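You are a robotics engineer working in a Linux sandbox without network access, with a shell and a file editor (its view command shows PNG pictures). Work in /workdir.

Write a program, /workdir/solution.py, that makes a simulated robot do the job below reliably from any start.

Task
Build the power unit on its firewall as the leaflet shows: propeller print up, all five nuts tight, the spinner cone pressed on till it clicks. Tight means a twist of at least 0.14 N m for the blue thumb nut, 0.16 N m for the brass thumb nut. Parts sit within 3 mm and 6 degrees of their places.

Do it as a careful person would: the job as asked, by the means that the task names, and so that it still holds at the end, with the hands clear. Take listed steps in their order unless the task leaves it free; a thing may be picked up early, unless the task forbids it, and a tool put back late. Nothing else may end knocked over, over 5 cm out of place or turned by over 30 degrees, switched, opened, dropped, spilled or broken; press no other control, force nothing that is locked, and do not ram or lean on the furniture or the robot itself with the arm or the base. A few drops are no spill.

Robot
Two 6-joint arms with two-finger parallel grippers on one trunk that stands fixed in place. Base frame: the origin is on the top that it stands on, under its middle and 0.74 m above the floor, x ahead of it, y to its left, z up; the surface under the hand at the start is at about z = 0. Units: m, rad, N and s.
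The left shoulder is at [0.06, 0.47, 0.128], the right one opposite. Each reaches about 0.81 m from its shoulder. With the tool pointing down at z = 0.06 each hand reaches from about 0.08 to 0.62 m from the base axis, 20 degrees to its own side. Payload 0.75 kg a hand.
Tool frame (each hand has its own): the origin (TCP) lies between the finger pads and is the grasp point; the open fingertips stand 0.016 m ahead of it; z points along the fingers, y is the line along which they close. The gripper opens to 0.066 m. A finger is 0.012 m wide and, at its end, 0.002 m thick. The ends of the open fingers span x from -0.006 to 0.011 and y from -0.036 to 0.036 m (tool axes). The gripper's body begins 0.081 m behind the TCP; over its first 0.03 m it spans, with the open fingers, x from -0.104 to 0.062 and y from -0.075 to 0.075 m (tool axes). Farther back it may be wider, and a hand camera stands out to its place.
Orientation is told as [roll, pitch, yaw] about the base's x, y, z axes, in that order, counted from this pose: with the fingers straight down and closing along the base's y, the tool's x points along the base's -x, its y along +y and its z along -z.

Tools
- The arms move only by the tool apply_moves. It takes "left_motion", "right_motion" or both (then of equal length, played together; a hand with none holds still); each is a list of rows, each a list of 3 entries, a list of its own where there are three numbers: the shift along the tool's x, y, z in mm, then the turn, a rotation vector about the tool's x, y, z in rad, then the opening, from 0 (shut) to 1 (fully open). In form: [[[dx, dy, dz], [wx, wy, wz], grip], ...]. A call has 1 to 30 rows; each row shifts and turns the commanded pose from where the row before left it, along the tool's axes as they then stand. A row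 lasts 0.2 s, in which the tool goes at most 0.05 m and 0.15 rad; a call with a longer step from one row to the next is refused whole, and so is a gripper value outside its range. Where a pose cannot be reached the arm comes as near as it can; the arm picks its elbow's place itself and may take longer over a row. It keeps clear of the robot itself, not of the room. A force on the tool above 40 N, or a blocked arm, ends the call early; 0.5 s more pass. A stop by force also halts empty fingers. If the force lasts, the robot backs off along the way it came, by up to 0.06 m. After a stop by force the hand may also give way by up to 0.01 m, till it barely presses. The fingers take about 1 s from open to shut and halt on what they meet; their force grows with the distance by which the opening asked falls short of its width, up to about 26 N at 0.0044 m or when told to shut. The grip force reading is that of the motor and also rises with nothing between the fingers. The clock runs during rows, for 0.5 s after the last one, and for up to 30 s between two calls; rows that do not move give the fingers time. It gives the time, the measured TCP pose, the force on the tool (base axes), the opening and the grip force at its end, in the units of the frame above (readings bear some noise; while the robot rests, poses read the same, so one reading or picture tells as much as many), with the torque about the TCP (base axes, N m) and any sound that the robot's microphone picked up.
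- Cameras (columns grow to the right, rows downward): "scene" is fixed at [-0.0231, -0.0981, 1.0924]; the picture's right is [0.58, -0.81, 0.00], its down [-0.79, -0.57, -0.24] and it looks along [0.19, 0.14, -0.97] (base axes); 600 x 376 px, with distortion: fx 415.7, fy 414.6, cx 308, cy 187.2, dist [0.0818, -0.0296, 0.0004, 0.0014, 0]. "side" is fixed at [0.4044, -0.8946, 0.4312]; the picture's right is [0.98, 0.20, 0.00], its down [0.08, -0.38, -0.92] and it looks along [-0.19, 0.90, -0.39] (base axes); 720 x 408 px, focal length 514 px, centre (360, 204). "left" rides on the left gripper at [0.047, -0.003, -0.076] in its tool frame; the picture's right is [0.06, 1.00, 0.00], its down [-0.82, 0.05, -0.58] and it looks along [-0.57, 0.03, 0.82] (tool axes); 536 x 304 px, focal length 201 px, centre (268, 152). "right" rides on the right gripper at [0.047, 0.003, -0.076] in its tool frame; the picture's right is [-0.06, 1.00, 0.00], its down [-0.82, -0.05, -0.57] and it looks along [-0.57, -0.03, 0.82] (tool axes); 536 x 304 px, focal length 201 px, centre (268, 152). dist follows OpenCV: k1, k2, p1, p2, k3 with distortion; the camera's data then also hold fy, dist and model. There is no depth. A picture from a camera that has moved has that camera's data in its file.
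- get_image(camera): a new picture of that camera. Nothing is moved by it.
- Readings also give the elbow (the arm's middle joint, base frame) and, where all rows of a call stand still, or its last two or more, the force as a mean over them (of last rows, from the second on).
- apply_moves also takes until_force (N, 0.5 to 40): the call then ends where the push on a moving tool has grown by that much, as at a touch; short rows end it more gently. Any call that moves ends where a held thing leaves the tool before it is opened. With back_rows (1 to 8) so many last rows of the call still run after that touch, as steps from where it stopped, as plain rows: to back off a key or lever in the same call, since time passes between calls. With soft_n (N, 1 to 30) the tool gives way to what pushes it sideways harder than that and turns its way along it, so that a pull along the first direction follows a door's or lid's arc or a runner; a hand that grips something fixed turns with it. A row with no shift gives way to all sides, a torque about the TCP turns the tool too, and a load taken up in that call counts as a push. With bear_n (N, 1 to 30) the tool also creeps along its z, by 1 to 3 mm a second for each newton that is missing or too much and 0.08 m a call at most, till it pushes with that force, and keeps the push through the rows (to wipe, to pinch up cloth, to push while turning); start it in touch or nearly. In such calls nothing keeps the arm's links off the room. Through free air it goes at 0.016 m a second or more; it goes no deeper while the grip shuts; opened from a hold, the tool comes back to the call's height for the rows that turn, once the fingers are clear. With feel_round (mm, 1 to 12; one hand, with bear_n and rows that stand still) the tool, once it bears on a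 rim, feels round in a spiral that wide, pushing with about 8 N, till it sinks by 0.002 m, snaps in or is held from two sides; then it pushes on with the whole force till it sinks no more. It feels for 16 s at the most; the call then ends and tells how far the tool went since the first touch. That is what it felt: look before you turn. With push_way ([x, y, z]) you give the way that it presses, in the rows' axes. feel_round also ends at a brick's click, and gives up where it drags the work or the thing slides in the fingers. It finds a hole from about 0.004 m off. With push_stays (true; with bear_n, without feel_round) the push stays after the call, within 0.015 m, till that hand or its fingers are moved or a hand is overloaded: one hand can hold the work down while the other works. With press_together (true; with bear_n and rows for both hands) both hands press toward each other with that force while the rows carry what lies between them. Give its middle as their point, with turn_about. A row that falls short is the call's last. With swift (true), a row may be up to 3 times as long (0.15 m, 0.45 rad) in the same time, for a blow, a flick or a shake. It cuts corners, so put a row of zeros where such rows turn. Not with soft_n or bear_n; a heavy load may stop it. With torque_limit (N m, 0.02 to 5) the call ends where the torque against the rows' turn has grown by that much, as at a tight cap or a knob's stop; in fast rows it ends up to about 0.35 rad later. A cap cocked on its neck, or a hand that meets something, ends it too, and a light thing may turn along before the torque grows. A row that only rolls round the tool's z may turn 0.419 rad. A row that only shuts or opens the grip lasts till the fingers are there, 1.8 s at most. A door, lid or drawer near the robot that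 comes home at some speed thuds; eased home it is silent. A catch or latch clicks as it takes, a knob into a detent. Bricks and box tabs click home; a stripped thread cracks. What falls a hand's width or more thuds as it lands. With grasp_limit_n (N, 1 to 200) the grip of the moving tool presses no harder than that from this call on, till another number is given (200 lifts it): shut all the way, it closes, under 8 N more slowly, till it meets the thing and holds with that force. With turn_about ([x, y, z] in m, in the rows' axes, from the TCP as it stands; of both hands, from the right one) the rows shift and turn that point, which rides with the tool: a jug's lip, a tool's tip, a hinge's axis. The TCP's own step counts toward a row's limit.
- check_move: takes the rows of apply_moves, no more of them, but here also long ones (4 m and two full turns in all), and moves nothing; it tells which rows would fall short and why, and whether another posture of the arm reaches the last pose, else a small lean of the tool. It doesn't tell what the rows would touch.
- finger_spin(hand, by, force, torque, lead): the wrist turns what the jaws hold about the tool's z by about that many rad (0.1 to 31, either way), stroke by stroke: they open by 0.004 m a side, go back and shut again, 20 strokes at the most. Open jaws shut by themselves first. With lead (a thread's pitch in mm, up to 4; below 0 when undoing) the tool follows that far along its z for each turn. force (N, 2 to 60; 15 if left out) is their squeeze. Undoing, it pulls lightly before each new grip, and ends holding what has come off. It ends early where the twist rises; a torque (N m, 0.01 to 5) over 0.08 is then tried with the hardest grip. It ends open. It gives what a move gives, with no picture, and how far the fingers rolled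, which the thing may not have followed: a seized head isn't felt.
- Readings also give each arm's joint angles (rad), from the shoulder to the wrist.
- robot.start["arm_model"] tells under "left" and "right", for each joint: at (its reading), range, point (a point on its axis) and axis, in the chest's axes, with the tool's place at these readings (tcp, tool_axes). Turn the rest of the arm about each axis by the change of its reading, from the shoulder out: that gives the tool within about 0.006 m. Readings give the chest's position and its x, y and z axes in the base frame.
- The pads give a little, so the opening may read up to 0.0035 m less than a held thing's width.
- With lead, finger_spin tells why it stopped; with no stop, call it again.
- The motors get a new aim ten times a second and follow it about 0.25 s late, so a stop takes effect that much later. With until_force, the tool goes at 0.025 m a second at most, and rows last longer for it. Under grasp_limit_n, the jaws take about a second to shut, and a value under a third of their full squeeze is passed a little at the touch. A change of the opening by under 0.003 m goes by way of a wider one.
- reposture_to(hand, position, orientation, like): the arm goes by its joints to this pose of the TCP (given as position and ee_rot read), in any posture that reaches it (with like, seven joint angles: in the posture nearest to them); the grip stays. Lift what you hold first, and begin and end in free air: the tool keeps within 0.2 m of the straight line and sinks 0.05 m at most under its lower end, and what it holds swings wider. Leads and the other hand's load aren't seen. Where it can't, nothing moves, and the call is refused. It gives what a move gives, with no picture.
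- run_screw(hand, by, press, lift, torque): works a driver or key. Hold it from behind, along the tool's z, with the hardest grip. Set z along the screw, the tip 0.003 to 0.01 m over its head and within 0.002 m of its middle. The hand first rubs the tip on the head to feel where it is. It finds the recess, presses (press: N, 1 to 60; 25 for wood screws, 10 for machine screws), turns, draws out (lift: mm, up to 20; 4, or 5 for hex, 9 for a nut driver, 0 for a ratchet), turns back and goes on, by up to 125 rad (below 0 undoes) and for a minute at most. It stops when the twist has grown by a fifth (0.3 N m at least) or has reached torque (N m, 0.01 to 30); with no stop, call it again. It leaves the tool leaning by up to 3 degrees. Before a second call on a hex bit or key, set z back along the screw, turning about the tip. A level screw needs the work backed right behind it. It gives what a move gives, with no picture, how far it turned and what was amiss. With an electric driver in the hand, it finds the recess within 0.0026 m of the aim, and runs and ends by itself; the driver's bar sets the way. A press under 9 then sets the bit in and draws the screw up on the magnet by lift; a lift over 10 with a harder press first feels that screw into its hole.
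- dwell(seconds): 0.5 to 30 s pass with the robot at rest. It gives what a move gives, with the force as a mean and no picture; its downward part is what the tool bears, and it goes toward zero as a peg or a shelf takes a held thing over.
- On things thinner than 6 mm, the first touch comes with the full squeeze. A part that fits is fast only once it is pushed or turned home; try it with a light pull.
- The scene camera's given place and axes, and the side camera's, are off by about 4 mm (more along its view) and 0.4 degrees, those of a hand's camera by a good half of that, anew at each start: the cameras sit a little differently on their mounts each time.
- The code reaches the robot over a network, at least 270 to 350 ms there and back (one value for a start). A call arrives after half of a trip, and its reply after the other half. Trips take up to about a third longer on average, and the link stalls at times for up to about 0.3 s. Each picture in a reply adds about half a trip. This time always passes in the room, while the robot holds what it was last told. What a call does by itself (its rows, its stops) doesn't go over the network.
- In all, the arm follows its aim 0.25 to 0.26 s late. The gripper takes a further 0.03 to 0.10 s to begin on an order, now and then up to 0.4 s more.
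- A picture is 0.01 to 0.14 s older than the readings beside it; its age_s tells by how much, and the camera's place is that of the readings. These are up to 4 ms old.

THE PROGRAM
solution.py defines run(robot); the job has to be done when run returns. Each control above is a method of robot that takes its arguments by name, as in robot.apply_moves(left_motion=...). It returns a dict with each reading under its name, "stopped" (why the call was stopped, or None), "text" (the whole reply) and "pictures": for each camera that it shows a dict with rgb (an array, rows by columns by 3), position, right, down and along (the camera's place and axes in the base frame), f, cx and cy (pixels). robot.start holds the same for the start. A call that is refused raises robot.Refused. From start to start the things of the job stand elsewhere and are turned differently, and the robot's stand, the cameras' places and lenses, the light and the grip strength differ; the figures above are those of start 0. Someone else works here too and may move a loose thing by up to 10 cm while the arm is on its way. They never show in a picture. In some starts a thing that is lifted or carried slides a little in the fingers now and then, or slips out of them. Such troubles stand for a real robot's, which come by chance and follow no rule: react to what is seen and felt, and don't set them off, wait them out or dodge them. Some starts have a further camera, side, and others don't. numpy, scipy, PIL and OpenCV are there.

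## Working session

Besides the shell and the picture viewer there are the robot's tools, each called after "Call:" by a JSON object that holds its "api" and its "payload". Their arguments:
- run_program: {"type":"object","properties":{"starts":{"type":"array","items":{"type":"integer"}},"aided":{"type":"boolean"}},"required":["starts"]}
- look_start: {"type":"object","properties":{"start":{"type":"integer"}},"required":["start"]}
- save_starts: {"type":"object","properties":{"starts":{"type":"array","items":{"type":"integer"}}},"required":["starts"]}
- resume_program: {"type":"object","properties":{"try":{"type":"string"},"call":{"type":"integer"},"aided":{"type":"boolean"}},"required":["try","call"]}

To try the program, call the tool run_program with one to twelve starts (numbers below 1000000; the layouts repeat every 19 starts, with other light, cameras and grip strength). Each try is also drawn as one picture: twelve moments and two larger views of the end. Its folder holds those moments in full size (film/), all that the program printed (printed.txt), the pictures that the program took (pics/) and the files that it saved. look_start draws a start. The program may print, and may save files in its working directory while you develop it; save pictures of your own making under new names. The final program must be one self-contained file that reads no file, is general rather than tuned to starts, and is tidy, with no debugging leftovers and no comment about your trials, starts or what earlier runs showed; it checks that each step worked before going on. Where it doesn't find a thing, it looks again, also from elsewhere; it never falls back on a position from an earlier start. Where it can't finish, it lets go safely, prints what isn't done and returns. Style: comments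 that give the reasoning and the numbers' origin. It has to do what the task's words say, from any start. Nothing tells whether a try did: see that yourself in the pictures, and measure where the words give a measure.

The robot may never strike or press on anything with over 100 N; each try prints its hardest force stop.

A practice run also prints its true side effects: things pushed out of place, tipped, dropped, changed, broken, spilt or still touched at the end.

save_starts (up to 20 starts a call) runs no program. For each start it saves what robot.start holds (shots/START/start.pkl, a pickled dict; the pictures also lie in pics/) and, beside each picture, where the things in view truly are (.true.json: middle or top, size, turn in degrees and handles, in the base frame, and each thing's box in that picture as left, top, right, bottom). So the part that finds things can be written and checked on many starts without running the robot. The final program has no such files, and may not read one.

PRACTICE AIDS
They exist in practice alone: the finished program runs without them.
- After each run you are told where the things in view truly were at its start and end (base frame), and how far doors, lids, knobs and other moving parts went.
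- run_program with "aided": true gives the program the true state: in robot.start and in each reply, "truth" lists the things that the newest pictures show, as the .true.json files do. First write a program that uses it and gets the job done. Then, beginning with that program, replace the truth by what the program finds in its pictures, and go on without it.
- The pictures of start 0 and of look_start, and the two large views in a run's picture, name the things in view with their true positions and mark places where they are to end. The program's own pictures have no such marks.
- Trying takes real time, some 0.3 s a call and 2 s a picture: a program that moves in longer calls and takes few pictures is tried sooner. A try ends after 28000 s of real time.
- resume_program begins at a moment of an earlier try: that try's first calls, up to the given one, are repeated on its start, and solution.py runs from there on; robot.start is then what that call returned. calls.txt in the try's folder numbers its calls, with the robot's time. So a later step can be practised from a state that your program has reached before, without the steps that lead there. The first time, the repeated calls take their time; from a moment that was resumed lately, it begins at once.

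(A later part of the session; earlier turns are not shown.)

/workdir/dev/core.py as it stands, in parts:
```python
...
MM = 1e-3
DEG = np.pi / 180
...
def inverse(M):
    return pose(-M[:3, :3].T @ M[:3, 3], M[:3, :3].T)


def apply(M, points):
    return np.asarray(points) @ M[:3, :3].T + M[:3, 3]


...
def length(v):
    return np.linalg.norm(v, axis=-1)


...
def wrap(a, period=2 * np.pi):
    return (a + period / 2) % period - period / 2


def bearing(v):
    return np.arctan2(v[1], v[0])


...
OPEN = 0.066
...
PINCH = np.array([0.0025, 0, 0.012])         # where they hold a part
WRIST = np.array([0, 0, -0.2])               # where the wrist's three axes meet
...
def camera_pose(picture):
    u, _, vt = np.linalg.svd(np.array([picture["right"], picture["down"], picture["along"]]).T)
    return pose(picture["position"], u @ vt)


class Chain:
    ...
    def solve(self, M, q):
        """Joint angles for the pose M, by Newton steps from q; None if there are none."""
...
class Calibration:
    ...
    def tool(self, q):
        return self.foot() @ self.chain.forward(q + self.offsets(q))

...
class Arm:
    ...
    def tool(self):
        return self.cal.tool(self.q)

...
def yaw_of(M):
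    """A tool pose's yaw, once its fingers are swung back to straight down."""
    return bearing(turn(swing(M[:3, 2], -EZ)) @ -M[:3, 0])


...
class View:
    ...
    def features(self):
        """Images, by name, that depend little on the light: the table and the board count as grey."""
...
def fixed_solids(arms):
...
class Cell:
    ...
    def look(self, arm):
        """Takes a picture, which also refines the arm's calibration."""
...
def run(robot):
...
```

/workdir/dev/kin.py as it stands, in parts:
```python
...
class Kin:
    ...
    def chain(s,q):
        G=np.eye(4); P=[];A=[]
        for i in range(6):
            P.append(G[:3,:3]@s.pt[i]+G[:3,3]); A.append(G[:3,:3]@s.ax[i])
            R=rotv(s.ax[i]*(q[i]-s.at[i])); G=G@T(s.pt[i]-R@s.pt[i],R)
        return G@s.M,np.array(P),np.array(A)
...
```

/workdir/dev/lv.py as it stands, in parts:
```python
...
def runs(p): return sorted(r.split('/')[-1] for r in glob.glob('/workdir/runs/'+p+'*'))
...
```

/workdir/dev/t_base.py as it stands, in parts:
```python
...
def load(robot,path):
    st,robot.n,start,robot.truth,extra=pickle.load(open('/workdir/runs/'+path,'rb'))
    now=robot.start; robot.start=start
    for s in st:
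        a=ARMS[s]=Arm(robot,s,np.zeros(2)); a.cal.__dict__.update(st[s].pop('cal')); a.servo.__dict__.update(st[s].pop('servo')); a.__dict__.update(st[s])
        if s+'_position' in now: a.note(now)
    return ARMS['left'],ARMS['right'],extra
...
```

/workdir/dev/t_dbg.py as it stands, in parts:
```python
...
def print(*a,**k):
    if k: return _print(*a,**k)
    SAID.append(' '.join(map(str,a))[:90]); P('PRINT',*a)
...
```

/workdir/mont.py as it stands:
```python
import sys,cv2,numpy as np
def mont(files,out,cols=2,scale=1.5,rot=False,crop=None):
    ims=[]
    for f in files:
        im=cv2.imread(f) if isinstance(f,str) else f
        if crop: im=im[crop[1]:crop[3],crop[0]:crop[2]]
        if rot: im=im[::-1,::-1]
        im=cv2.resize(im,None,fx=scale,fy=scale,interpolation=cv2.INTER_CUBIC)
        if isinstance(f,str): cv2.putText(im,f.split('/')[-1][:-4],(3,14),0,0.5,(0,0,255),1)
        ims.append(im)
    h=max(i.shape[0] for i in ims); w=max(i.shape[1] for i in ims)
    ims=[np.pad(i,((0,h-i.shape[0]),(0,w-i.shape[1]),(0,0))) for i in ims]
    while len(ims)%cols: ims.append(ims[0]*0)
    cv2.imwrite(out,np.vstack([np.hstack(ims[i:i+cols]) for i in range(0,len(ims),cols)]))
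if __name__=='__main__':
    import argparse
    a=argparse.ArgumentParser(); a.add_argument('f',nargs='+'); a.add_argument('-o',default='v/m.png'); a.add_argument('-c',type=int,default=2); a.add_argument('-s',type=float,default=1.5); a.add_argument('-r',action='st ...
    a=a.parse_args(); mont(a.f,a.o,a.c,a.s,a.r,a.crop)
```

View /workdir/v/cone251.png

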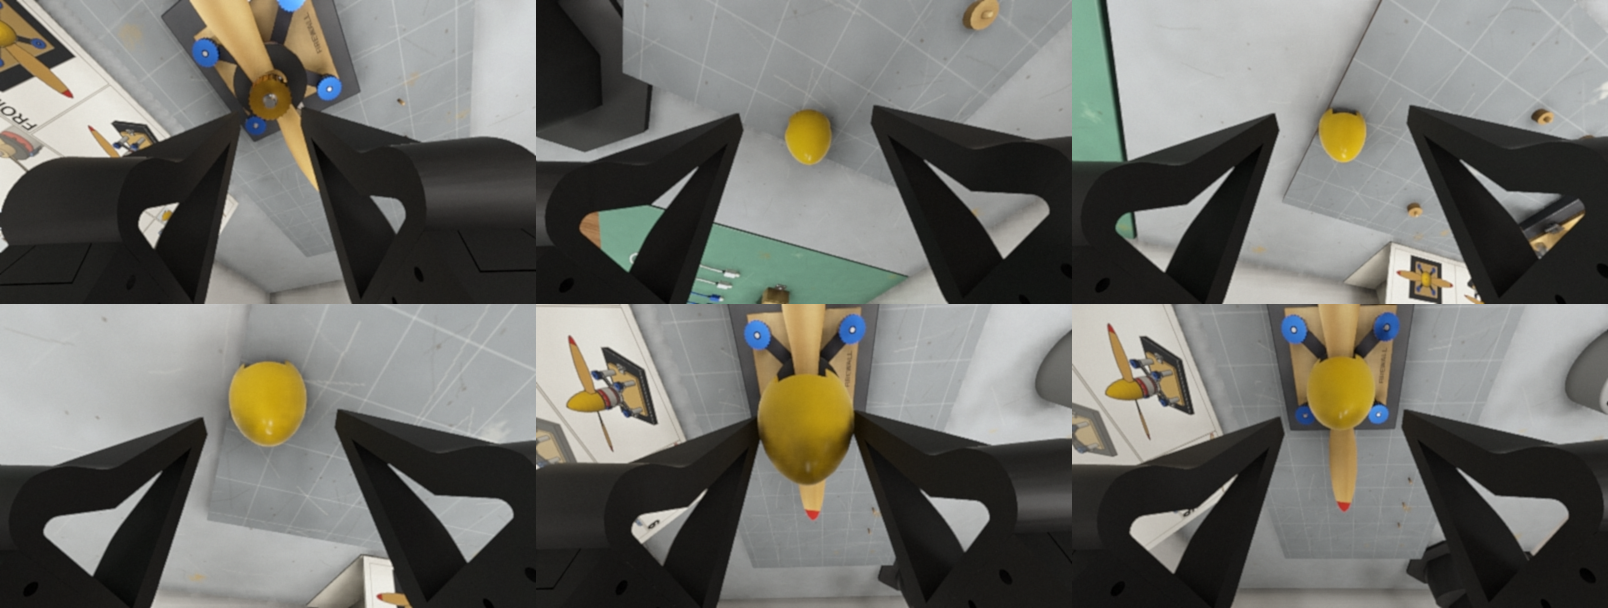

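View /workdir/v/cone232.png

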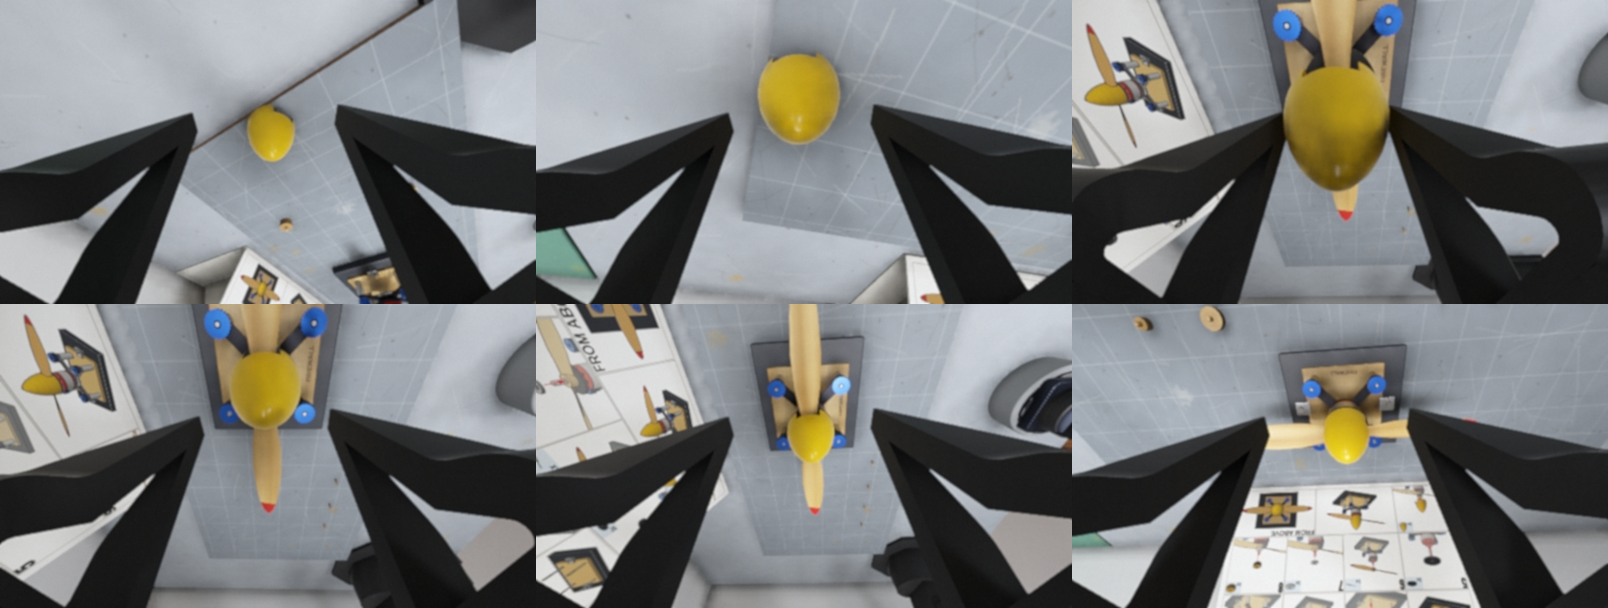

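```bash
cd /workdir && cat src/c_arm.py; ls runs | grep -E "^0(25|27|29|33)" | tr '\n' ' '; nproc
```

```text
# ------------------------------------------------------------------------------------------------
# The arm: kinematics, a calibration that maps readings to true poses, and friction-aware moves.
# ------------------------------------------------------------------------------------------------
class Trouble(Exception):
    """A step did not work out; it may be tried again."""


class NoWay(Trouble):
    """A move can't be made; the arm is where it was before."""


class Hopeless(Exception):
    """The job can't go on."""


def read_pose(reply, side):
    roll, pitch, yaw = reply[side + "_ee_rot"]
    return pose(reply[side + "_position"], turn(yaw * EZ) @ turn(pitch * EY) @ turn(roll * EX) @ DOWN)


def camera_pose(picture):
    u, _, vt = np.linalg.svd(np.array([picture["right"], picture["down"], picture["along"]]).T)
    return pose(picture["position"], u @ vt)


class Chain:
    """The six moving joints as robot.start["arm_model"] tells them, in the base frame."""
    MOVING = [0, 1, 3, 4, 5, 6]

    def __init__(self, start, side):
        model, chest = start["arm_model"][side], np.array(start["chest position"])
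        self.at = np.array(model["at"])[self.MOVING]
        self.points = np.array(model["point"])[self.MOVING] + chest
        self.axes = unit(np.array(model["axis"])[self.MOVING])
        self.low, self.high = np.array(model["range"])[self.MOVING].T
        u, _, vt = np.linalg.svd(np.array(model["tool_axes"]).T)
        self.tool = pose(model["tcp"] + chest, u @ vt)

    def links(self, q):
        """The tool's pose, and a point on each joint's axis with its direction."""
        R, t = np.eye(3), np.zeros(3)
        points, axes = np.empty((6, 3)), np.empty((6, 3))
        for j in range(6):
            points[j], axes[j] = R @ self.points[j] + t, R @ self.axes[j]
            R = R @ turn(self.axes[j] * (q[j] - self.at[j]))
            t = points[j] - R @ self.points[j]
        return pose(t, R) @ self.tool, points, axes

    def forward(self, q):
        return self.links(q)[0]

    def jacobian(self, q):
        """The tool's pose, and its shift and turn per radian of each joint."""
        F, points, axes = self.links(q)
        return F, np.vstack([np.cross(axes, F[:3, 3] - points).T, axes.T])

    def solve(self, M, q):
        """Joint angles for the pose M, by Newton steps from q; None if there are none."""
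        for _ in range(25):
            F, J = self.jacobian(q)
            error = difference(M, F)
            if abs(error).max() < 2e-6:
                return q
            step = J.T @ np.linalg.solve(J @ J.T + 1e-7 * np.eye(6), error)
            q = q + step * min(1, 0.4 / abs(step).max())
        return None


class Calibration:
    """Where the hand and its camera truly are for given joint readings.

    The unknowns: six joint offsets, the arm's foot in the world (shift, turn), the camera on its
    mount (shift, turn) and the sag of shoulder and elbow per metre of lever. Every picture of the
    board adds to a least-squares fit of them, which then predicts the camera within about 0.3 mm.
    """
    SPREAD = np.r_[[0.01, 0.015, 0.015, 0.05, 0.05, 0.06], [0.08, 0.08, 0.004], [0.012, 0.012, 0.1],
                   [0.003, 0.003, 0.005], [0.005] * 3, [0.01] * 2]
    UNEXPLAINED = np.diag(np.r_[[0.2 * MM] * 3, [0.025 * DEG] * 3] ** 2)

    def __init__(self, chain, mount, stand):
        self.chain, self.mount, self.sightings = chain, mount, []
        self.prior = np.r_[np.zeros(6), -stand[:2], np.zeros(12)]
        self.x, self.cov = self.prior.copy(), np.diag(self.SPREAD ** 2)

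    def foot(self):
        """Takes this arm's base frame to the world."""
        p = self.chain.points[1]
        return pose(p + self.x[6:9], turn(self.x[9:12])) @ pose(-p)

    def eye(self):
        """The camera in the tool frame."""
        return self.mount @ pose(self.x[12:15], turn(self.x[15:18]))

    def levers(self, q):
        """How far the wrist stands out from the shoulder and from the elbow."""
        _, points, axes = self.chain.links(q)
        return np.cross(points[5] - points[1:3], -EZ) @ axes[1]

    def offsets(self, q):
        return self.x[:6] + np.r_[0, self.x[18:] * self.levers(q), 0, 0, 0]

    def tool(self, q):
        return self.foot() @ self.chain.forward(q + self.offsets(q))

    def joints(self, M, q):
        """The readings at which the tool truly has the pose M, or None."""
        true = self.chain.solve(inverse(self.foot()) @ M, q + self.x[:6])
        return None if true is None else true - self.offsets(true - self.x[:6])

    def camera(self, q):
        """The camera's pose and its derivative by the unknowns."""
        foot = self.foot()
        M, points, axes = self.chain.links(q + self.offsets(q))
        C = foot @ M @ self.eye()
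        points, axes = apply(foot, points), axes @ foot[:3, :3].T
        J = np.zeros((6, 20))
        J[:3, :6], J[3:, :6] = np.cross(axes, C[:3, 3] - points).T, axes.T
        J[:3, 6:9], J[3:, 9:12] = np.eye(3), np.eye(3)
        J[:3, 9:12] = np.cross(np.eye(3), C[:3, 3] - points[1]).T
        J[:3, 12:15], J[3:, 15:18] = C[:3, :3], C[:3, :3]
        J[:, 18:] = J[:, 1:3] * self.levers(q)
        return C, J

    def predict(self, q):
        C, J = self.camera(q)
        return C, J @ self.cov @ J.T + self.UNEXPLAINED

    def add(self, q, C, information, slope):
        """Takes in one picture: the curvature and slope of its misfit at the camera pose C."""
        soften = np.linalg.inv(np.eye(6) + information @ self.UNEXPLAINED)
        self.sightings.append((q, C, soften @ information, soften @ slope))
        for _ in range(3 if len(self.sightings) < 8 else 1):
            H, g = np.diag(self.SPREAD ** -2), (self.x - self.prior) / self.SPREAD ** 2
            for q, C, information, slope in self.sightings[:20] + self.sightings[20:][-20:]:
                predicted, J = self.camera(q)
                error = difference(predicted, C)
                weight = 1 / (1 + error @ information @ error / 60) if len(self.sightings) > 4 else 1
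                H += weight * J.T @ information @ J
                g += weight * J.T @ (information @ error + slope)
            self.x, self.cov = self.x - np.linalg.solve(H, g), np.linalg.inv(H)


# The force reading shows a push from outside in full, but only about this share of the joints' friction.
SHOWN = 0.35


class Servo:
    """Keeps track of the robot's commanded pose, which it never tells, and of the joints' friction.

    Each joint is a spring behind dry friction: it stands still while its command leads it by less
    than a certain band, and trails at the band's edge once it moves. A Kalman filter estimates the
    command (shift, turn), the 7 mrad steps in which its orientation takes effect, the share by which
    the shoulder's and the elbow's friction exceed their usual value, and the load at the wrist.
    """
    SPRING = np.array([200.0, 85, 160, 100, 55, 15])              # N m / rad
    DRAG = np.array([1.0, 6.4, 7, 0.6, 3.5, 1.5]) * 1e-3          # rad, half the band
    DRAG_PER_METRE = 0.027                                        # the shoulder's grows with its lever
    TORQUE_NOISE = np.array([1.3, 3.5, 2.5, 0.6, 1.3, 2]) * 1e-3  # rad, of a lead reckoned from the torque
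    DRAG_NOISE = np.array([0.7, 2, 1.5, 0.7, 1, 1.5]) * 1e-3

    def __init__(self, cal, q):
        self.cal, self.chain = cal, cal.chain
        self.x = np.r_[np.zeros(11), 1.1]         # the robot's own gravity model is about 1.1 N short
        self.cov = np.diag(np.r_[np.zeros(9), 0.15, 0.15, 0.3] ** 2)
        self.reset(q, 0.006)

    def _doubt(self, which, spread):
        self.cov[which, :], self.cov[:, which] = 0, 0
        self.cov[which, which] = np.diag(spread) ** 2

    def reset(self, q, spread):
        """After a stop or one of the robot's own routines the command is about the measured pose."""
        self.command, self.x[6:9] = self.chain.forward(q), 0
        self._doubt(slice(0, 9), np.repeat([spread, 2.5 * spread, 0.0023], 3))

    def add_load(self, newtons):
        self.x[11] += newtons
        self.cov[11, 11] += (0.15 * newtons) ** 2

    def aim(self, q):
        """The joints' commands, for an arm near q."""
        aim = self.chain.solve(nudged(self.command, np.r_[0, 0, 0, self.x[6:9]]), q)
        return q if aim is None else aim

    def band(self, q):
        """The middle and the half width of each joint's band, and the middle's change per newton."""
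        levers = np.r_[0, self.cal.levers(q), 0, 0, 0]
        usual = self.DRAG + np.r_[0, self.DRAG_PER_METRE * levers[1], 0, 0, 0, 0]
        half = usual * (1 + np.r_[0, self.x[9:11], 0, 0, 0])
        return -self.x[11] * levers / self.SPRING, half, -levers / self.SPRING

    def commanded(self, B):
        """Rows are relative, so an error in the command's turn grows into a shift along the way."""
        step = difference(B, self.command)
        F = np.eye(12)
        F[:3, 3:6] = np.cross(np.eye(3), step[:3]).T
        self.cov = F @ self.cov @ F.T + np.diag(np.r_[[0.1 * MM] * 3, [2e-4] * 3, 0, 0, 0, 0.01, 0.01, 0.02] ** 2)
        if length(step[3:]) > 1e-6:
            self.x[6:9] = 0
            self._doubt(slice(6, 9), [0.0023] * 3)
        self.command = B

    def observe(self, q, force, torque, moved):
        """Learns from the motors' torque, and from the lag of joints that have just moved freely.
        The force reading stems from the first three joints (as a force at the wrist), the torque
        reading from the other three."""
        _, points, axes = self.chain.links(q)
        by_torque = -np.r_[(axes[:3] * np.cross(points[4] - points[:3], force)).sum(1), axes[3:] @ torque] / self.SPRING
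        lead, (middle, half, per_newton) = self.aim(q) - q, self.band(q)
        K = np.linalg.pinv(self.chain.jacobian(q + lead)[1], 1e-3)
        H = np.c_[K, K[:, 3:], np.zeros((6, 3))]
        G = H.copy()
        G[1, 9], G[2, 10], G[:, 11] = -moved[1] * half[1], -moved[2] * half[2], -per_newton
        used = np.r_[np.ones(6), moved] != 0
        H, error = np.vstack([H, G])[used], np.r_[by_torque - lead, middle + moved * half - lead][used]
        noise = np.r_[self.TORQUE_NOISE, self.DRAG_NOISE][used] ** 2
        noise *= np.maximum(1, error ** 2 / (np.diag(H @ self.cov @ H.T) + noise) / 6)    # distrust outliers
        gain = self.cov @ H.T @ np.linalg.inv(H @ self.cov @ H.T + np.diag(noise))
        self.x += gain @ error
        self.cov -= gain @ H @ self.cov
        self.command, self.x[:6] = nudged(self.command, self.x[:6]), 0


class Arm:
    """One arm with its gripper and camera. All poses taken and given are true world poses."""

    def __init__(self, robot, side, stand):
        self.robot, self.side = robot, side
        self.chain = Chain(robot.start, side)
        mount = inverse(read_pose(robot.start, side)) @ camera_pose(robot.start["pictures"][side])
        self.cal = Calibration(self.chain, mount, stand)
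        self.span = length(np.diff(self.chain.points[[1, 2, 4]], axis=0)).sum()
        self.grip, self.heard = 1.0, ""
        self.keep_out = np.zeros((0, 8))          # the robot's own solids, in the base frame
        self.note(robot.start)
        self.servo = Servo(self.cal, self.q)

    def note(self, reply):
        """Takes in a reply's readings. The pose reads finer than the joint angles do."""
        q = np.array(reply[self.side + "_joint angles"])[Chain.MOVING]
        fine = self.chain.solve(read_pose(reply, self.side), q)
        self.q = q if fine is None or abs(fine - q).max() > 0.03 else fine
        self.opening, self.reply = reply[self.side + "_opening"], reply
        self.force = np.array(reply.get(self.side + "_mean force", reply[self.side + "_force"]))
        self.torque = np.array(reply[self.side + "_torque"])
        self.heard += str(reply.get("heard", ""))

    @property
    def tool(self):
        return self.cal.tool(self.q)

    @property
    def rolled(self):
        """The last joint's angle, counted about the tool's z."""
        return self.q[5] * np.sign(self.chain.axes[5] @ self.chain.tool[:3, 2])

    @property
    def twist(self):
        """The torque with which the hand turns something clockwise."""
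        return -self.torque @ read_pose(self.reply, self.side)[:3, 2]

    @property
    def shoulder(self):
        return apply(self.cal.foot(), self.chain.points[1])

    def joints(self, M, q=None):
        """Joint readings near q for the true pose M, or None if it is out of reach."""
        if not 0.17 < length(apply(M, WRIST) - self.shoulder) < self.span:
            return None
        if q is None:
            out, sign = bearing(apply(M, WRIST) - self.shoulder), self.chain.axes[0, 2]
            q = np.array([sign * out, 0.2, 1.5, 0, 1.4, wrap(yaw_of(M) - out) * -sign])
        q = self.cal.joints(M, q)
        return q if q is not None and self.steady(q) else None

    def steady(self, q):
        """The elbow is straight at 0.2 rad and the wrist at 0; the arm is unsteady near either."""
        in_range = (q > self.chain.low + 0.04).all() and (q < self.chain.high - 0.04).all()
        return in_range and q[2] > 0.34 and q[4] > 0.3 and abs(q[3]) < 1.7

    def send(self, commands, moved=None, **options):
        """Plays commanded poses, a row each or more where a step is too long for one. moved(q) tells
        which way each joint is known to have run freely. A stop is trouble, unless one of the
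        robot's options may have asked for it: then the result is False."""
        rows, A = [], self.servo.command
        for B in commands:
            shift, spin = B[:3, 3] - A[:3, 3], turn_of(A[:3, :3].T @ B[:3, :3])
            rolls = length(shift) + length(spin[:2]) < 1e-8
            n = int(max(length(shift) / 0.049, length(spin) / (0.415 if rolls else 0.148))) + 1
            for i in range(n):
                row = np.r_[shift @ A[:3, :3] @ turn(spin * i / n) / MM, spin] / n
                rows.append([row[:3].round(5).tolist(), row[3:].round(8).tolist(), self.grip])
            A = B
        for i in range(0, len(rows), 30):
            try:
                self.note(self.robot.apply_moves(**{self.side + "_motion": rows[i:i + 30]}, **options))
                stopped = self.reply["stopped"] or "out of reach" in self.reply["text"] and "out of reach"
            except self.robot.Refused as refusal:
                stopped = str(refusal)
            if stopped and "meet the robot" in self.reply["text"]:
                self.keep_out[:, 7] += 0.004      # so that the next plan keeps farther off
            if "bear_n" in options:
                self.servo.reset(self.q, 0.006)
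                self.servo.observe(self.q, SHOWN * self.force, SHOWN * self.torque, np.zeros(6))
                return not stopped
            if stopped:
                self.servo.reset(self.q, 0.003)
                if not options:
                    raise Trouble(f"{self.side} arm: {stopped}")
                return False
        self.servo.commanded(A)
        if moved:
            self.servo.observe(self.q, self.force, self.torque, moved(self.q))
        return True

    def follow(self, path):
        """Runs along joint angles, one for each row, leading every moving joint by its friction."""
        start, at, lead, commands = self.q, self.q.copy(), self.servo.aim(self.q) - self.q, []
        way = np.zeros(6)
        for q in path:
            middle, half, _ = self.servo.band(q)
            moving = abs(q - at) > 0.0007
            way, at = np.where(moving, np.sign(q - at), way), np.where(moving, q, at)
            lead = np.where(moving, middle + way * half, np.clip(lead, middle - half, middle + half))
            commands.append(self.chain.forward(q + np.where(way == 0, (lead + middle) / 2, lead)))
        tail = np.array([start] + list(path))[-5:]
        way *= (tail[-1] - tail[0]) * way > 0.004
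        self.send(commands + commands[-1:], lambda q: way * ((q - start) * way > 0.003))

    def through(self, knots, speed=1.0):
        """Runs through the joint angles in knots, as fast as rows may go, and eases into the last."""
        knots = np.array([self.q] + list(knots))
        fine = np.concatenate([np.linspace(a, b, 6)[:-1] for a, b in zip(knots, knots[1:])] + [knots[-1:]])
        poses = [self.chain.forward(q) for q in fine]
        legs = [difference(B, A) for A, B in zip(poses, poses[1:])]
        ends = np.cumsum([0] + [max(length(d[:3]) / 0.042, length(d[3:]) / 0.135, 1e-6) for d in legs])
        left, stations, step = ends[-1], [], 0.05
        while left > 1e-9:
            stations.insert(0, left)
            left -= min(step, speed, max(left / 2, 0.25))
            step *= 2.2
        self.follow(np.array([np.interp(stations or [0], ends, joint) for joint in fine.T]).T)

    def straight(self, M, q):
        """Joint angles along the straight line from the pose at q to M, or None if it can't be done."""
        A, knots = self.cal.tool(q), []
        step = difference(M, A)
        for t in np.linspace(0, 1, int(length(step[:3]) / 0.025) + 2)[1:]:
            q = self.joints(nudged(A, t * step), q)
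            if q is None:
                return None
            knots.append(q)
        return knots

    def line(self, M, speed=1.0):
        knots = self.straight(M, self.q)
        if knots is None:
            raise NoWay(f"the {self.side} arm can't follow a straight line")
        self.through(knots, speed)

    def glide(self, point, target, step=0.004, free=True):
        """Brings a point of the tool frame to a place close by. The commanded orientation stays, so
        that its coarse steps don't upset the joints; the shift is found with the friction model."""
        T, J = self.chain.jacobian(self.q + self.cal.offsets(self.q))
        foot = self.cal.foot()
        moves = J[:3] + np.cross(J[3:].T, T[:3, :3] @ point).T
        want = apply(inverse(foot), target) - apply(T, point)
        aim, (middle, half, _) = self.servo.aim(self.q), self.servo.band(self.q)
        K = np.linalg.pinv(self.chain.jacobian(aim)[1], 1e-3)[:, :3]
        shift, start = np.zeros(3), self.q
        for _ in range(80):
            lead = aim + K @ shift - start - middle
            dq = np.clip(0, lead - half, lead + half)
            shift += 0.7 * (want - moves @ dq)
        n = int(length(want) / step) + 1
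        commands = [pose(shift * min(i + 1, n) / n) @ self.servo.command for i in range(n + 1)]
        self.send(commands, (lambda q: np.sign(dq) * ((q - start) * np.sign(dq) > 0.003)) if free else None)

    def within(self, point, target, sideways, upward):
        off = apply(self.tool, point) - target
        return length(off[:2]) < sideways and abs(off[2]) < upward

    def settle(self, point, target, sideways, upward):
        """Glides till the point is at the target, within these distances; four times at the most."""
        for _ in range(4):
            if not self.within(point, target, sideways, upward):
                self.glide(point, target)

    def bear(self, newtons, way, **options):
        """Sinks straight down, about so far at most, till the hand pushes with this force."""
        down = -self.cal.foot()[2, :3] @ self.servo.command[:3, :3]
        rows = min(int(max(way, 0) / 0.003) + 5, 30)      # it sinks at 0.016 m/s through free air
        return self.send([self.servo.command] * rows, bear_n=newtons, push_way=down.round(4).tolist(), **options)

    def set_grip(self, width):
        """Opens the fingers to a width (0 shuts them) and waits for them; the arm stays."""
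        self.grip = float(min(width / OPEN, 1))
        self.send([self.servo.command])

    def roll(self, angle, step=0.41, **options):
        """Turns the last joint alone; a positive angle is clockwise seen from behind the hand."""
        rows = int(abs(angle) / step) + 1
        commands = [self.servo.command @ pose(R=turn(angle * (i + 1) / rows * EZ)) for i in range(rows)]
        return self.send(commands, **options)

    def rest(self):
        """Commands the middle of every joint's band, so that the arm creeps nowhere."""
        start = self.q
        self.send([self.chain.forward(start + self.servo.band(start)[0])],
                  lambda q: np.sign(q - start) * (abs(q - start) > 0.004))

    def rest_at(self, point, target, sideways, upward):
        """Settles and rests. A stretched arm may shift by some millimetres as it rests, and then does both anew."""
        for _ in range(4):
            self.settle(point, target, sideways, upward)
            self.rest()
            if self.within(point, target, sideways + 0.0008, upward + 0.0012):
                return
        self.settle(point, target, sideways, upward)


def yaw_of(M):
    """A tool pose's yaw, once its fingers are swung back to straight down."""
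    return bearing(turn(swing(M[:3, 2], -EZ)) @ -M[:3, 0])


025_start212 025_start213 025_start214 025_start215 025_start216 025_start217 025_start218 025_start219 025_start220 025_start221 025_start222 025_start224 027_start224 027_start225 027_start226 027_start227 027_start228 027_start229 027_start230 027_start231 027_start232 027_start233 027_start234 027_start243 029_start235 029_start236 029_start237 029_start238 029_start239 029_start240 029_start241 029_start242 029_start244 029_start247 029_start252 029_start263 033_start245 033_start246 033_start248 033_start249 033_start250 033_start251 033_start253 033_start256 033_start257 033_start260 033_start262 033_start271 2
```

Call:
{"api": "save_starts", "payload": {"starts": [246,249,250,253,260,262,263,213]}}

```text
shots/246: start.pkl, pics/000_scene.true.json, pics/000_right.true.json, pics/000_left.true.json, pics/000_side.true.json
shots/249: start.pkl, pics/000_scene.true.json, pics/000_right.true.json, pics/000_left.true.json, pics/000_side.true.json
shots/250: start.pkl, pics/000_scene.true.json, pics/000_right.true.json, pics/000_left.true.json, pics/000_side.true.json
shots/253: start.pkl, pics/000_scene.true.json, pics/000_right.true.json, pics/000_left.true.json, pics/000_side.true.json
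shots/260: start.pkl, pics/000_scene.true.json, pics/000_right.true.json, pics/000_left.true.json, pics/000_side.true.json
shots/262: start.pkl, pics/000_scene.true.json, pics/000_right.true.json, pics/000_left.true.json, pics/000_side.true.json
shots/263: start.pkl, pics/000_scene.true.json, pics/000_right.true.json, pics/000_left.true.json, pics/000_side.true.json
shots/213: start.pkl, pics/000_scene.true.json, pics/000_right.true.json, pics/000_left.true.json, pics/000_side.true.json
```

Call:
{"api": "save_starts", "payload": {"starts": [212,214,215,216,217,218,219,220,221,222,226,227,228,229,230,231,233,234,243]}}

```text
shots/212: start.pkl, pics/000_scene.true.json, pics/000_right.true.json, pics/000_left.true.json, pics/000_side.true.json
shots/214: start.pkl, pics/000_scene.true.json, pics/000_right.true.json, pics/000_left.true.json, pics/000_side.true.json
shots/215: start.pkl, pics/000_scene.true.json, pics/000_right.true.json, pics/000_left.true.json, pics/000_side.true.json
shots/216: start.pkl, pics/000_scene.true.json, pics/000_right.true.json, pics/000_left.true.json, pics/000_side.true.json
shots/217: start.pkl, pics/000_scene.true.json, pics/000_right.true.json, pics/000_left.true.json, pics/000_side.true.json
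shots/218: start.pkl, pics/000_scene.true.json, pics/000_right.true.json, pics/000_left.true.json, pics/000_side.true.json
shots/219: start.pkl, pics/000_scene.true.json, pics/000_right.true.json, pics/000_left.true.json, pics/000_side.true.json
shots/220: start.pkl, pics/000_scene.true.json, pics/000_right.true.json, pics/000_left.true.json, pics/000_side.true.json
shots/221: start.pkl, pics/000_scene.true.json, pics/000_right.true.json, pics/000_left.true.json, pics/000_side.true.json
shots/222: start.pkl, pics/000_scene.true.json, pics/000_right.true.json, pics/000_left.true.json, pics/000_side.true.json
shots/226: start.pkl, pics/000_scene.true.json, pics/000_right.true.json, pics/000_left.true.json, pics/000_side.true.json
shots/227: start.pkl, pics/000_scene.true.json, pics/000_right.true.json, pics/000_left.true.json, pics/000_side.true.json
shots/228: start.pkl, pics/000_scene.true.json, pics/000_right.true.json, pics/000_left.true.json, pics/000_side.true.json
shots/229: start.pkl, pics/000_scene.true.json, pics/000_right.true.json, pics/000_left.true.json, pics/000_side.true.json
shots/230: start.pkl, pics/000_scene.true.json, pics/000_right.true.json, pics/000_left.true.json, pics/000_side.true.json
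shots/231: start.pkl, pics/000_scene.true.json, pics/000_right.true.json, pics/000_left.true.json, pics/000_side.true.json
shots/233: start.pkl, pics/000_scene.true.json, pics/000_right.true.json, pics/000_left.true.json, pics/000_side.true.json
shots/234: start.pkl, pics/000_scene.true.json, pics/000_right.true.json, pics/000_left.true.json, pics/000_side.true.json
shots/243: start.pkl, pics/000_scene.true.json, pics/000_right.true.json, pics/000_left.true.json, pics/000_side.true.json
```

Call:
{"api": "save_starts", "payload": {"starts": [235,236,237,238,239,240,244,247]}}

```text
shots/235: start.pkl, pics/000_scene.true.json, pics/000_right.true.json, pics/000_left.true.json, pics/000_side.true.json
shots/236: start.pkl, pics/000_scene.true.json, pics/000_right.true.json, pics/000_left.true.json, pics/000_side.true.json
shots/237: start.pkl, pics/000_scene.true.json, pics/000_right.true.json, pics/000_left.true.json, pics/000_side.true.json
shots/238: start.pkl, pics/000_scene.true.json, pics/000_right.true.json, pics/000_left.true.json, pics/000_side.true.json
shots/239: start.pkl, pics/000_scene.true.json, pics/000_right.true.json, pics/000_left.true.json, pics/000_side.true.json
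shots/240: start.pkl, pics/000_scene.true.json, pics/000_right.true.json, pics/000_left.true.json, pics/000_side.true.json
shots/244: start.pkl, pics/000_scene.true.json, pics/000_right.true.json, pics/000_left.true.json, pics/000_side.true.json
shots/247: start.pkl, pics/000_scene.true.json, pics/000_right.true.json, pics/000_left.true.json, pics/000_side.true.json
```

```bash
cd /workdir/dev && cat > u19.py <<'E'
import os; os.environ['OMP_NUM_THREADS']='1'; os.environ['OPENBLAS_NUM_THREADS']='1'
from lv import *
import json,multiprocessing as mp
def job(run):
    start=int(run.split('start')[1])
    if not os.path.exists('/workdir/shots/%d'%start) or 'built' not in open('/workdir/runs/%s/printed.txt'%run).read(): return
    st=pickle.load(open('/workdir/shots/%d/start.pkl'%start,'rb')); nxt=[None]
    class R:
        start=st
        @staticmethod
        def get_image(camera): return {'pictures':{camera:nxt[0]}}
    c=Cell(R); V=[]
    fs=[f for f in sorted(glob.glob('/workdir/runs/%s/pics/*.png'%run),key=lambda f:int(os.path.basename(f).split('_')[0])) if int(os.path.basename(f).split('_')[0])]
    for f in fs[:16]+fs[20:24]+fs[-14:]:
        n,side=os.path.basename(f)[:-4].split('_')
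        pic=json.load(open(f[:-4]+'.json')); pic['rgb']=cv2.imread(f)[...,::-1]; nxt[0]=pic
        a=c.arms[side=='right']; M=camera_pose(pic)@inverse(a.cal.mount)
        out,sign=bearing(apply(M,WRIST)-a.chain.points[1]),a.chain.axes[0,2]
        a.q=a.chain.solve(M,np.array([sign*out,0.2,1.5,0,1.4,wrap(yaw_of(M)-out)*-sign])); a.opening=OPEN
        if a.q is None: continue
        p=apply(a.cal.tool(a.q),PINCH)
        if length(p[:2])<0.012 and 0.155<p[2]<0.171 and f in fs[-6:-1]: a.opening=0.046
        v=c.look(a); v.n=int(n); v.side=side; v.opening=a.opening; v.read=a.tool; V.append(v)
        if len(V)==12: c.fixed=fixed_solids(c.arms)
    V=V[-9:]
    for v in V: v.features={k:v.features[k] for k in ('yellow','light','blue')}
    tr=json.load(open('/workdir/shots/%d/pics/000_scene.true.json'%start)); tr=tr if isinstance(tr,list) else tr['things']
    pickle.dump((tr,st['truth'] if 'truth' in st else None,V),open('/workdir/v/cone_%s.pkl'%run,'wb'))
    print(run,start%19,[(t['yaw'],t['tilt']) for t in tr if 'cone' in t['name']],' '.join('%d:%d,%d,%d/%.1f'%(v.n,*apply(v.tool,PINCH)/MM,yaw_of(v.tool)/DEG) for v in V[-5:]),flush=True)
if __name__=='__main__':
    with mp.Pool(2) as p: p.map(job,runs('033')+runs('029')+runs('027')+runs('025'),1)
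E
time timeout 560 python3 u19.py
```

```text
033_start245 17 [(-73.0, 0)] 882:-107,-338,124/-119.7 885:-106,-450,122/119.9 889:-138,-394,58/-72.7 899:1,0,167/-89.0 911:0,0,167/-86.9
033_start246 18 [(111.0, 0)] 929:-75,-292,120/-89.7 931:-135,-355,119/-0.2 935:-74,-353,59/-69.4 941:1,-2,165/90.9 953:0,-1,171/91.8
033_start248 1 [(-2.0, 0)] 932:-156,-282,107/149.8 935:-235,-311,107/60.0 938:-210,-257,46/178.0 944:2,1,164/88.8 956:0,0,173/88.8
033_start249 2 [(-7.0, 18)] 941:-59,-402,120/0.2 943:3,-456,121/90.0 947:0,-396,60/-44.4 955:1,0,162/90.9 967:-1,0,174/92.1
033_start250 3 [(-127.0, 0)] 868:-79,-357,125/-119.3 871:-52,-442,124/149.8 874:-108,-414,60/53.8 880:1,0,165/-89.6 890:-1,0,172/-89.3
033_start251 4 [(-158.0, 0)] 908:-34,-364,119/-59.4 910:-55,-447,117/30.1 913:-3,-416,59/20.6 921:0,-1,166/90.7 934:-1,-1,173/92.3
033_start256 9 [(-11.0, 18)] 1000:-88,-406,122/-0.0 1002:-20,-463,122/89.9 1005:-26,-400,58/84.1 1011:1,0,161/90.6 1022:-1,0,174/90.1
033_start253 6 [(1.0, 0)] 884:-126,-240,124/150.3 886:-207,-263,121/60.0 889:-179,-210,59/-0.4 896:-1,1,167/91.3 907:0,-1,173/89.5
033_start257 10 [(-62.0, 118)] 910:-192,-100,112/120.0 913:-196,2,113/-120.1 918:-216,-55,45/10.8 925:0,-2,167/-89.0 935:-1,0,173/-89.7
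033_start260 13 [(-4.0, 119)] 888:-188,-71,111/180.0 890:-247,-136,113/90.0 894:-235,-78,46/-25.3 900:0,0,168/-89.8 909:-1,0,170/-89.8
033_start271 5 [(-35.0, 118)] 884:-248,-90,111/-150.0 886:-265,-177,112/120.1 889:-296,-122,46/74.6 895:0,1,163/90.4 907:0,-2,170/89.6
033_start262 15 [(168.0, 0)] 1054:-223,-134,108/90.2 1056:-163,-73,109/179.7 1061:-223,-75,46/29.6 1069:0,0,169/-89.3 1078:0,-2,167/-88.8
029_start236 8 [(-13.0, 0)] 848:-135,-361,123/-89.8 851:-81,-449,122/150.1 854:-134,-421,58/-11.7 861:1,0,165/-88.9 870:0,0,167/-87.9
029_start235 7 [(-151.0, 0)] 971:-153,-346,119/60.4 973:-181,-268,118/-29.1 976:-128,-294,59/29.2 983:0,0,164/-88.3 991:-1,0,171/-87.7
029_start237 9 [(-11.0, 18)] 941:-84,-404,122/0.2 943:-20,-455,121/89.7 946:-25,-399,59/88.0 952:2,1,161/90.0 964:0,0,172/95.2
029_start238 10 [(-62.0, 118)] 949:-65,-23,124/-179.8 951:-121,-85,126/90.4 955:-131,-22,56/-163.1 961:0,0,172/-89.4 971:0,0,172/-88.9
029_start239 11 [(-77.0, 0)] 845:-55,-385,117/29.9 848:28,-401,115/120.2 852:-3,-352,56/-75.7 858:0,-1,162/90.7 868:0,0,170/91.1
029_start240 12 [(-85.0, 0)] 927:-76,-364,126/-119.6 929:-166,-395,125/-30.0 932:-106,-424,58/-85.9 939:2,0,164/90.7 951:0,-1,174/91.7
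029_start241 13 [(-4.0, 119)] 1043:-202,-46,115/-150.0 1046:-220,-124,115/119.9 1050:-237,-75,45/-16.8 1059:0,-1,166/-89.1 1072:1,-1,170/-89.9
029_start242 14 [(-60.0, 0)] 1063:-164,-433,121/0.4 1065:-100,-369,123/-89.4 1069:-100,-432,60/-60.0 1076:2,0,166/-88.7 1088:0,2,169/-88.4
029_start244 16 [(104.0, 116)] 885:107,-428,124/149.8 887:22,-457,124/60.4 891:52,-405,58/-52.5 897:3,-1,161/90.1 905:-1,1,170/91.5
029_start247 0 [(56.0, 118)] 1038:-353,-144,116/-29.6 1040:-330,-229,117/60.3 1043:-309,-177,47/135.0 1050:1,0,161/90.6 1059:-1,0,172/90.9
029_start263 16 [(104.0, 116)] 932:103,-424,122/149.7 934:26,-452,123/60.4 937:53,-409,59/-51.3 944:3,0,162/89.8 953:0,0,170/90.5
027_start224 15 [(168.0, 0)] 1013:-222,-74,46/-34.6 1021:-2,0,166/-89.4 1031:0,0,171/-88.0 1033:3,64,220/-89.8 1035:-66,3,220/-0.1
027_start226 17 [(-73.0, 0)] 914:-109,-341,122/-119.8 917:-108,-450,119/119.9 921:-139,-395,59/-72.9 927:2,0,165/-88.9 938:0,0,169/-88.8
027_start227 18 [(111.0, 0)] 896:-77,-291,121/-89.9 898:-135,-355,119/-0.1 901:-74,-352,58/-68.8 907:0,0,163/90.2 919:-1,-2,170/92.3
027_start228 0 [(56.0, 118)] 951:-349,-149,114/-29.6 954:-324,-227,115/60.1 957:-301,-178,46/137.1 963:0,0,163/90.8 973:0,0,175/91.6
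027_start229 1 [(-2.0, 0)] 1004:-155,-283,108/150.1 1006:-234,-313,108/60.1 1009:-210,-258,45/178.5 1016:1,0,165/88.7 1027:-2,0,184/90.1
027_start230 2 [(-7.0, 18)] 889:-33,-348,117/-59.6 891:-52,-430,118/29.9 894:-1,-397,57/-43.1 901:0,0,163/90.9 911:1,0,173/91.9
027_start231 3 [(-127.0, 0)] 852:-79,-363,120/-119.7 855:-56,-442,116/150.0 858:-109,-415,58/53.3 866:2,-1,165/-89.8 878:0,0,174/-89.2
027_start232 4 [(-158.0, 0)] 952:-3,-416,59/18.9 958:0,0,164/91.3 967:-1,0,175/93.1 969:4,-63,223/90.4 971:-61,-4,221/0.1
027_start233 5 [(-35.0, 118)] 901:-252,-92,111/-150.3 903:-267,-173,112/119.9 906:-293,-122,45/72.1 912:-1,0,163/90.5 922:0,-1,172/91.4
027_start234 6 [(1.0, 0)] 915:-127,-240,125/150.3 917:-206,-263,123/60.4 920:-179,-209,60/0.9 928:0,0,167/91.2 940:0,1,170/91.0
027_start243 15 [(168.0, 0)] 969:-223,-134,111/90.0 971:-165,-72,112/-179.8 976:-224,-74,46/-0.2 982:-1,-1,168/-90.5 992:0,-1,170/-91.0
025_start212 3 [(-127.0, 0)] 884:-82,-362,120/-119.8 887:-56,-441,119/150.0 890:-108,-414,60/53.7 899:1,0,166/-89.8 910:0,0,167/-89.0
025_start213 4 [(-158.0, 0)] 901:-8,-352,121/-89.5 903:-66,-420,121/-0.1 906:-2,-416,59/22.1 914:1,0,164/90.8 921:0,1,175/92.6
025_start214 5 [(-35.0, 118)] 1071:-248,-94,115/-149.9 1073:-269,-175,116/120.7 1076:-288,-122,44/69.2 1082:1,0,163/91.0 1094:-1,-1,171/91.1
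025_start215 6 [(1.0, 0)] 947:-179,-209,61/0.3 955:-2,0,168/91.6 965:0,0,173/89.2 967:4,-64,221/90.3 969:-62,-5,219/0.1
025_start216 7 [(-151.0, 0)] 1176:-156,-343,124/60.0 1178:-178,-267,121/-29.3 1181:-127,-292,57/29.2 1187:0,0,165/-90.2 1199:2,0,170/-89.2
025_start217 8 [(-13.0, 0)] 867:-106,-367,119/-119.5 870:-81,-449,118/149.9 873:-133,-420,59/-11.6 880:1,-1,165/-90.3 892:-1,0,169/-88.9
025_start218 9 [(-11.0, 18)] 989:-87,-398,122/-0.1 991:-27,-461,122/89.7 994:-25,-400,59/89.5 1001:0,0,162/91.3 1009:0,-1,174/91.2
025_start219 10 [(-62.0, 118)] 943:-66,-22,127/180.0 945:-121,-83,128/90.1 949:-128,-22,58/15.2 956:0,-1,168/-90.3 965:-1,0,164/-93.3
025_start220 11 [(-77.0, 0)] 874:-52,-382,114/30.0 876:27,-397,113/120.2 880:-5,-350,58/-76.0 887:2,0,164/89.4 897:0,1,171/90.6
025_start221 12 [(-86.0, 0)] 924:-77,-368,120/-119.4 926:-162,-396,120/-30.1 929:-106,-425,57/-86.0 937:0,0,165/89.6 946:0,-2,173/89.9
025_start222 13 [(-4.0, 119)] 1057:-195,-39,112/-150.0 1061:-215,-126,115/120.3 1065:-237,-79,45/-19.4 1071:-2,-1,168/-91.2 1082:0,0,170/-91.0
real	1m7.749s
user	2m0.584s
sys	0m2.575s
```

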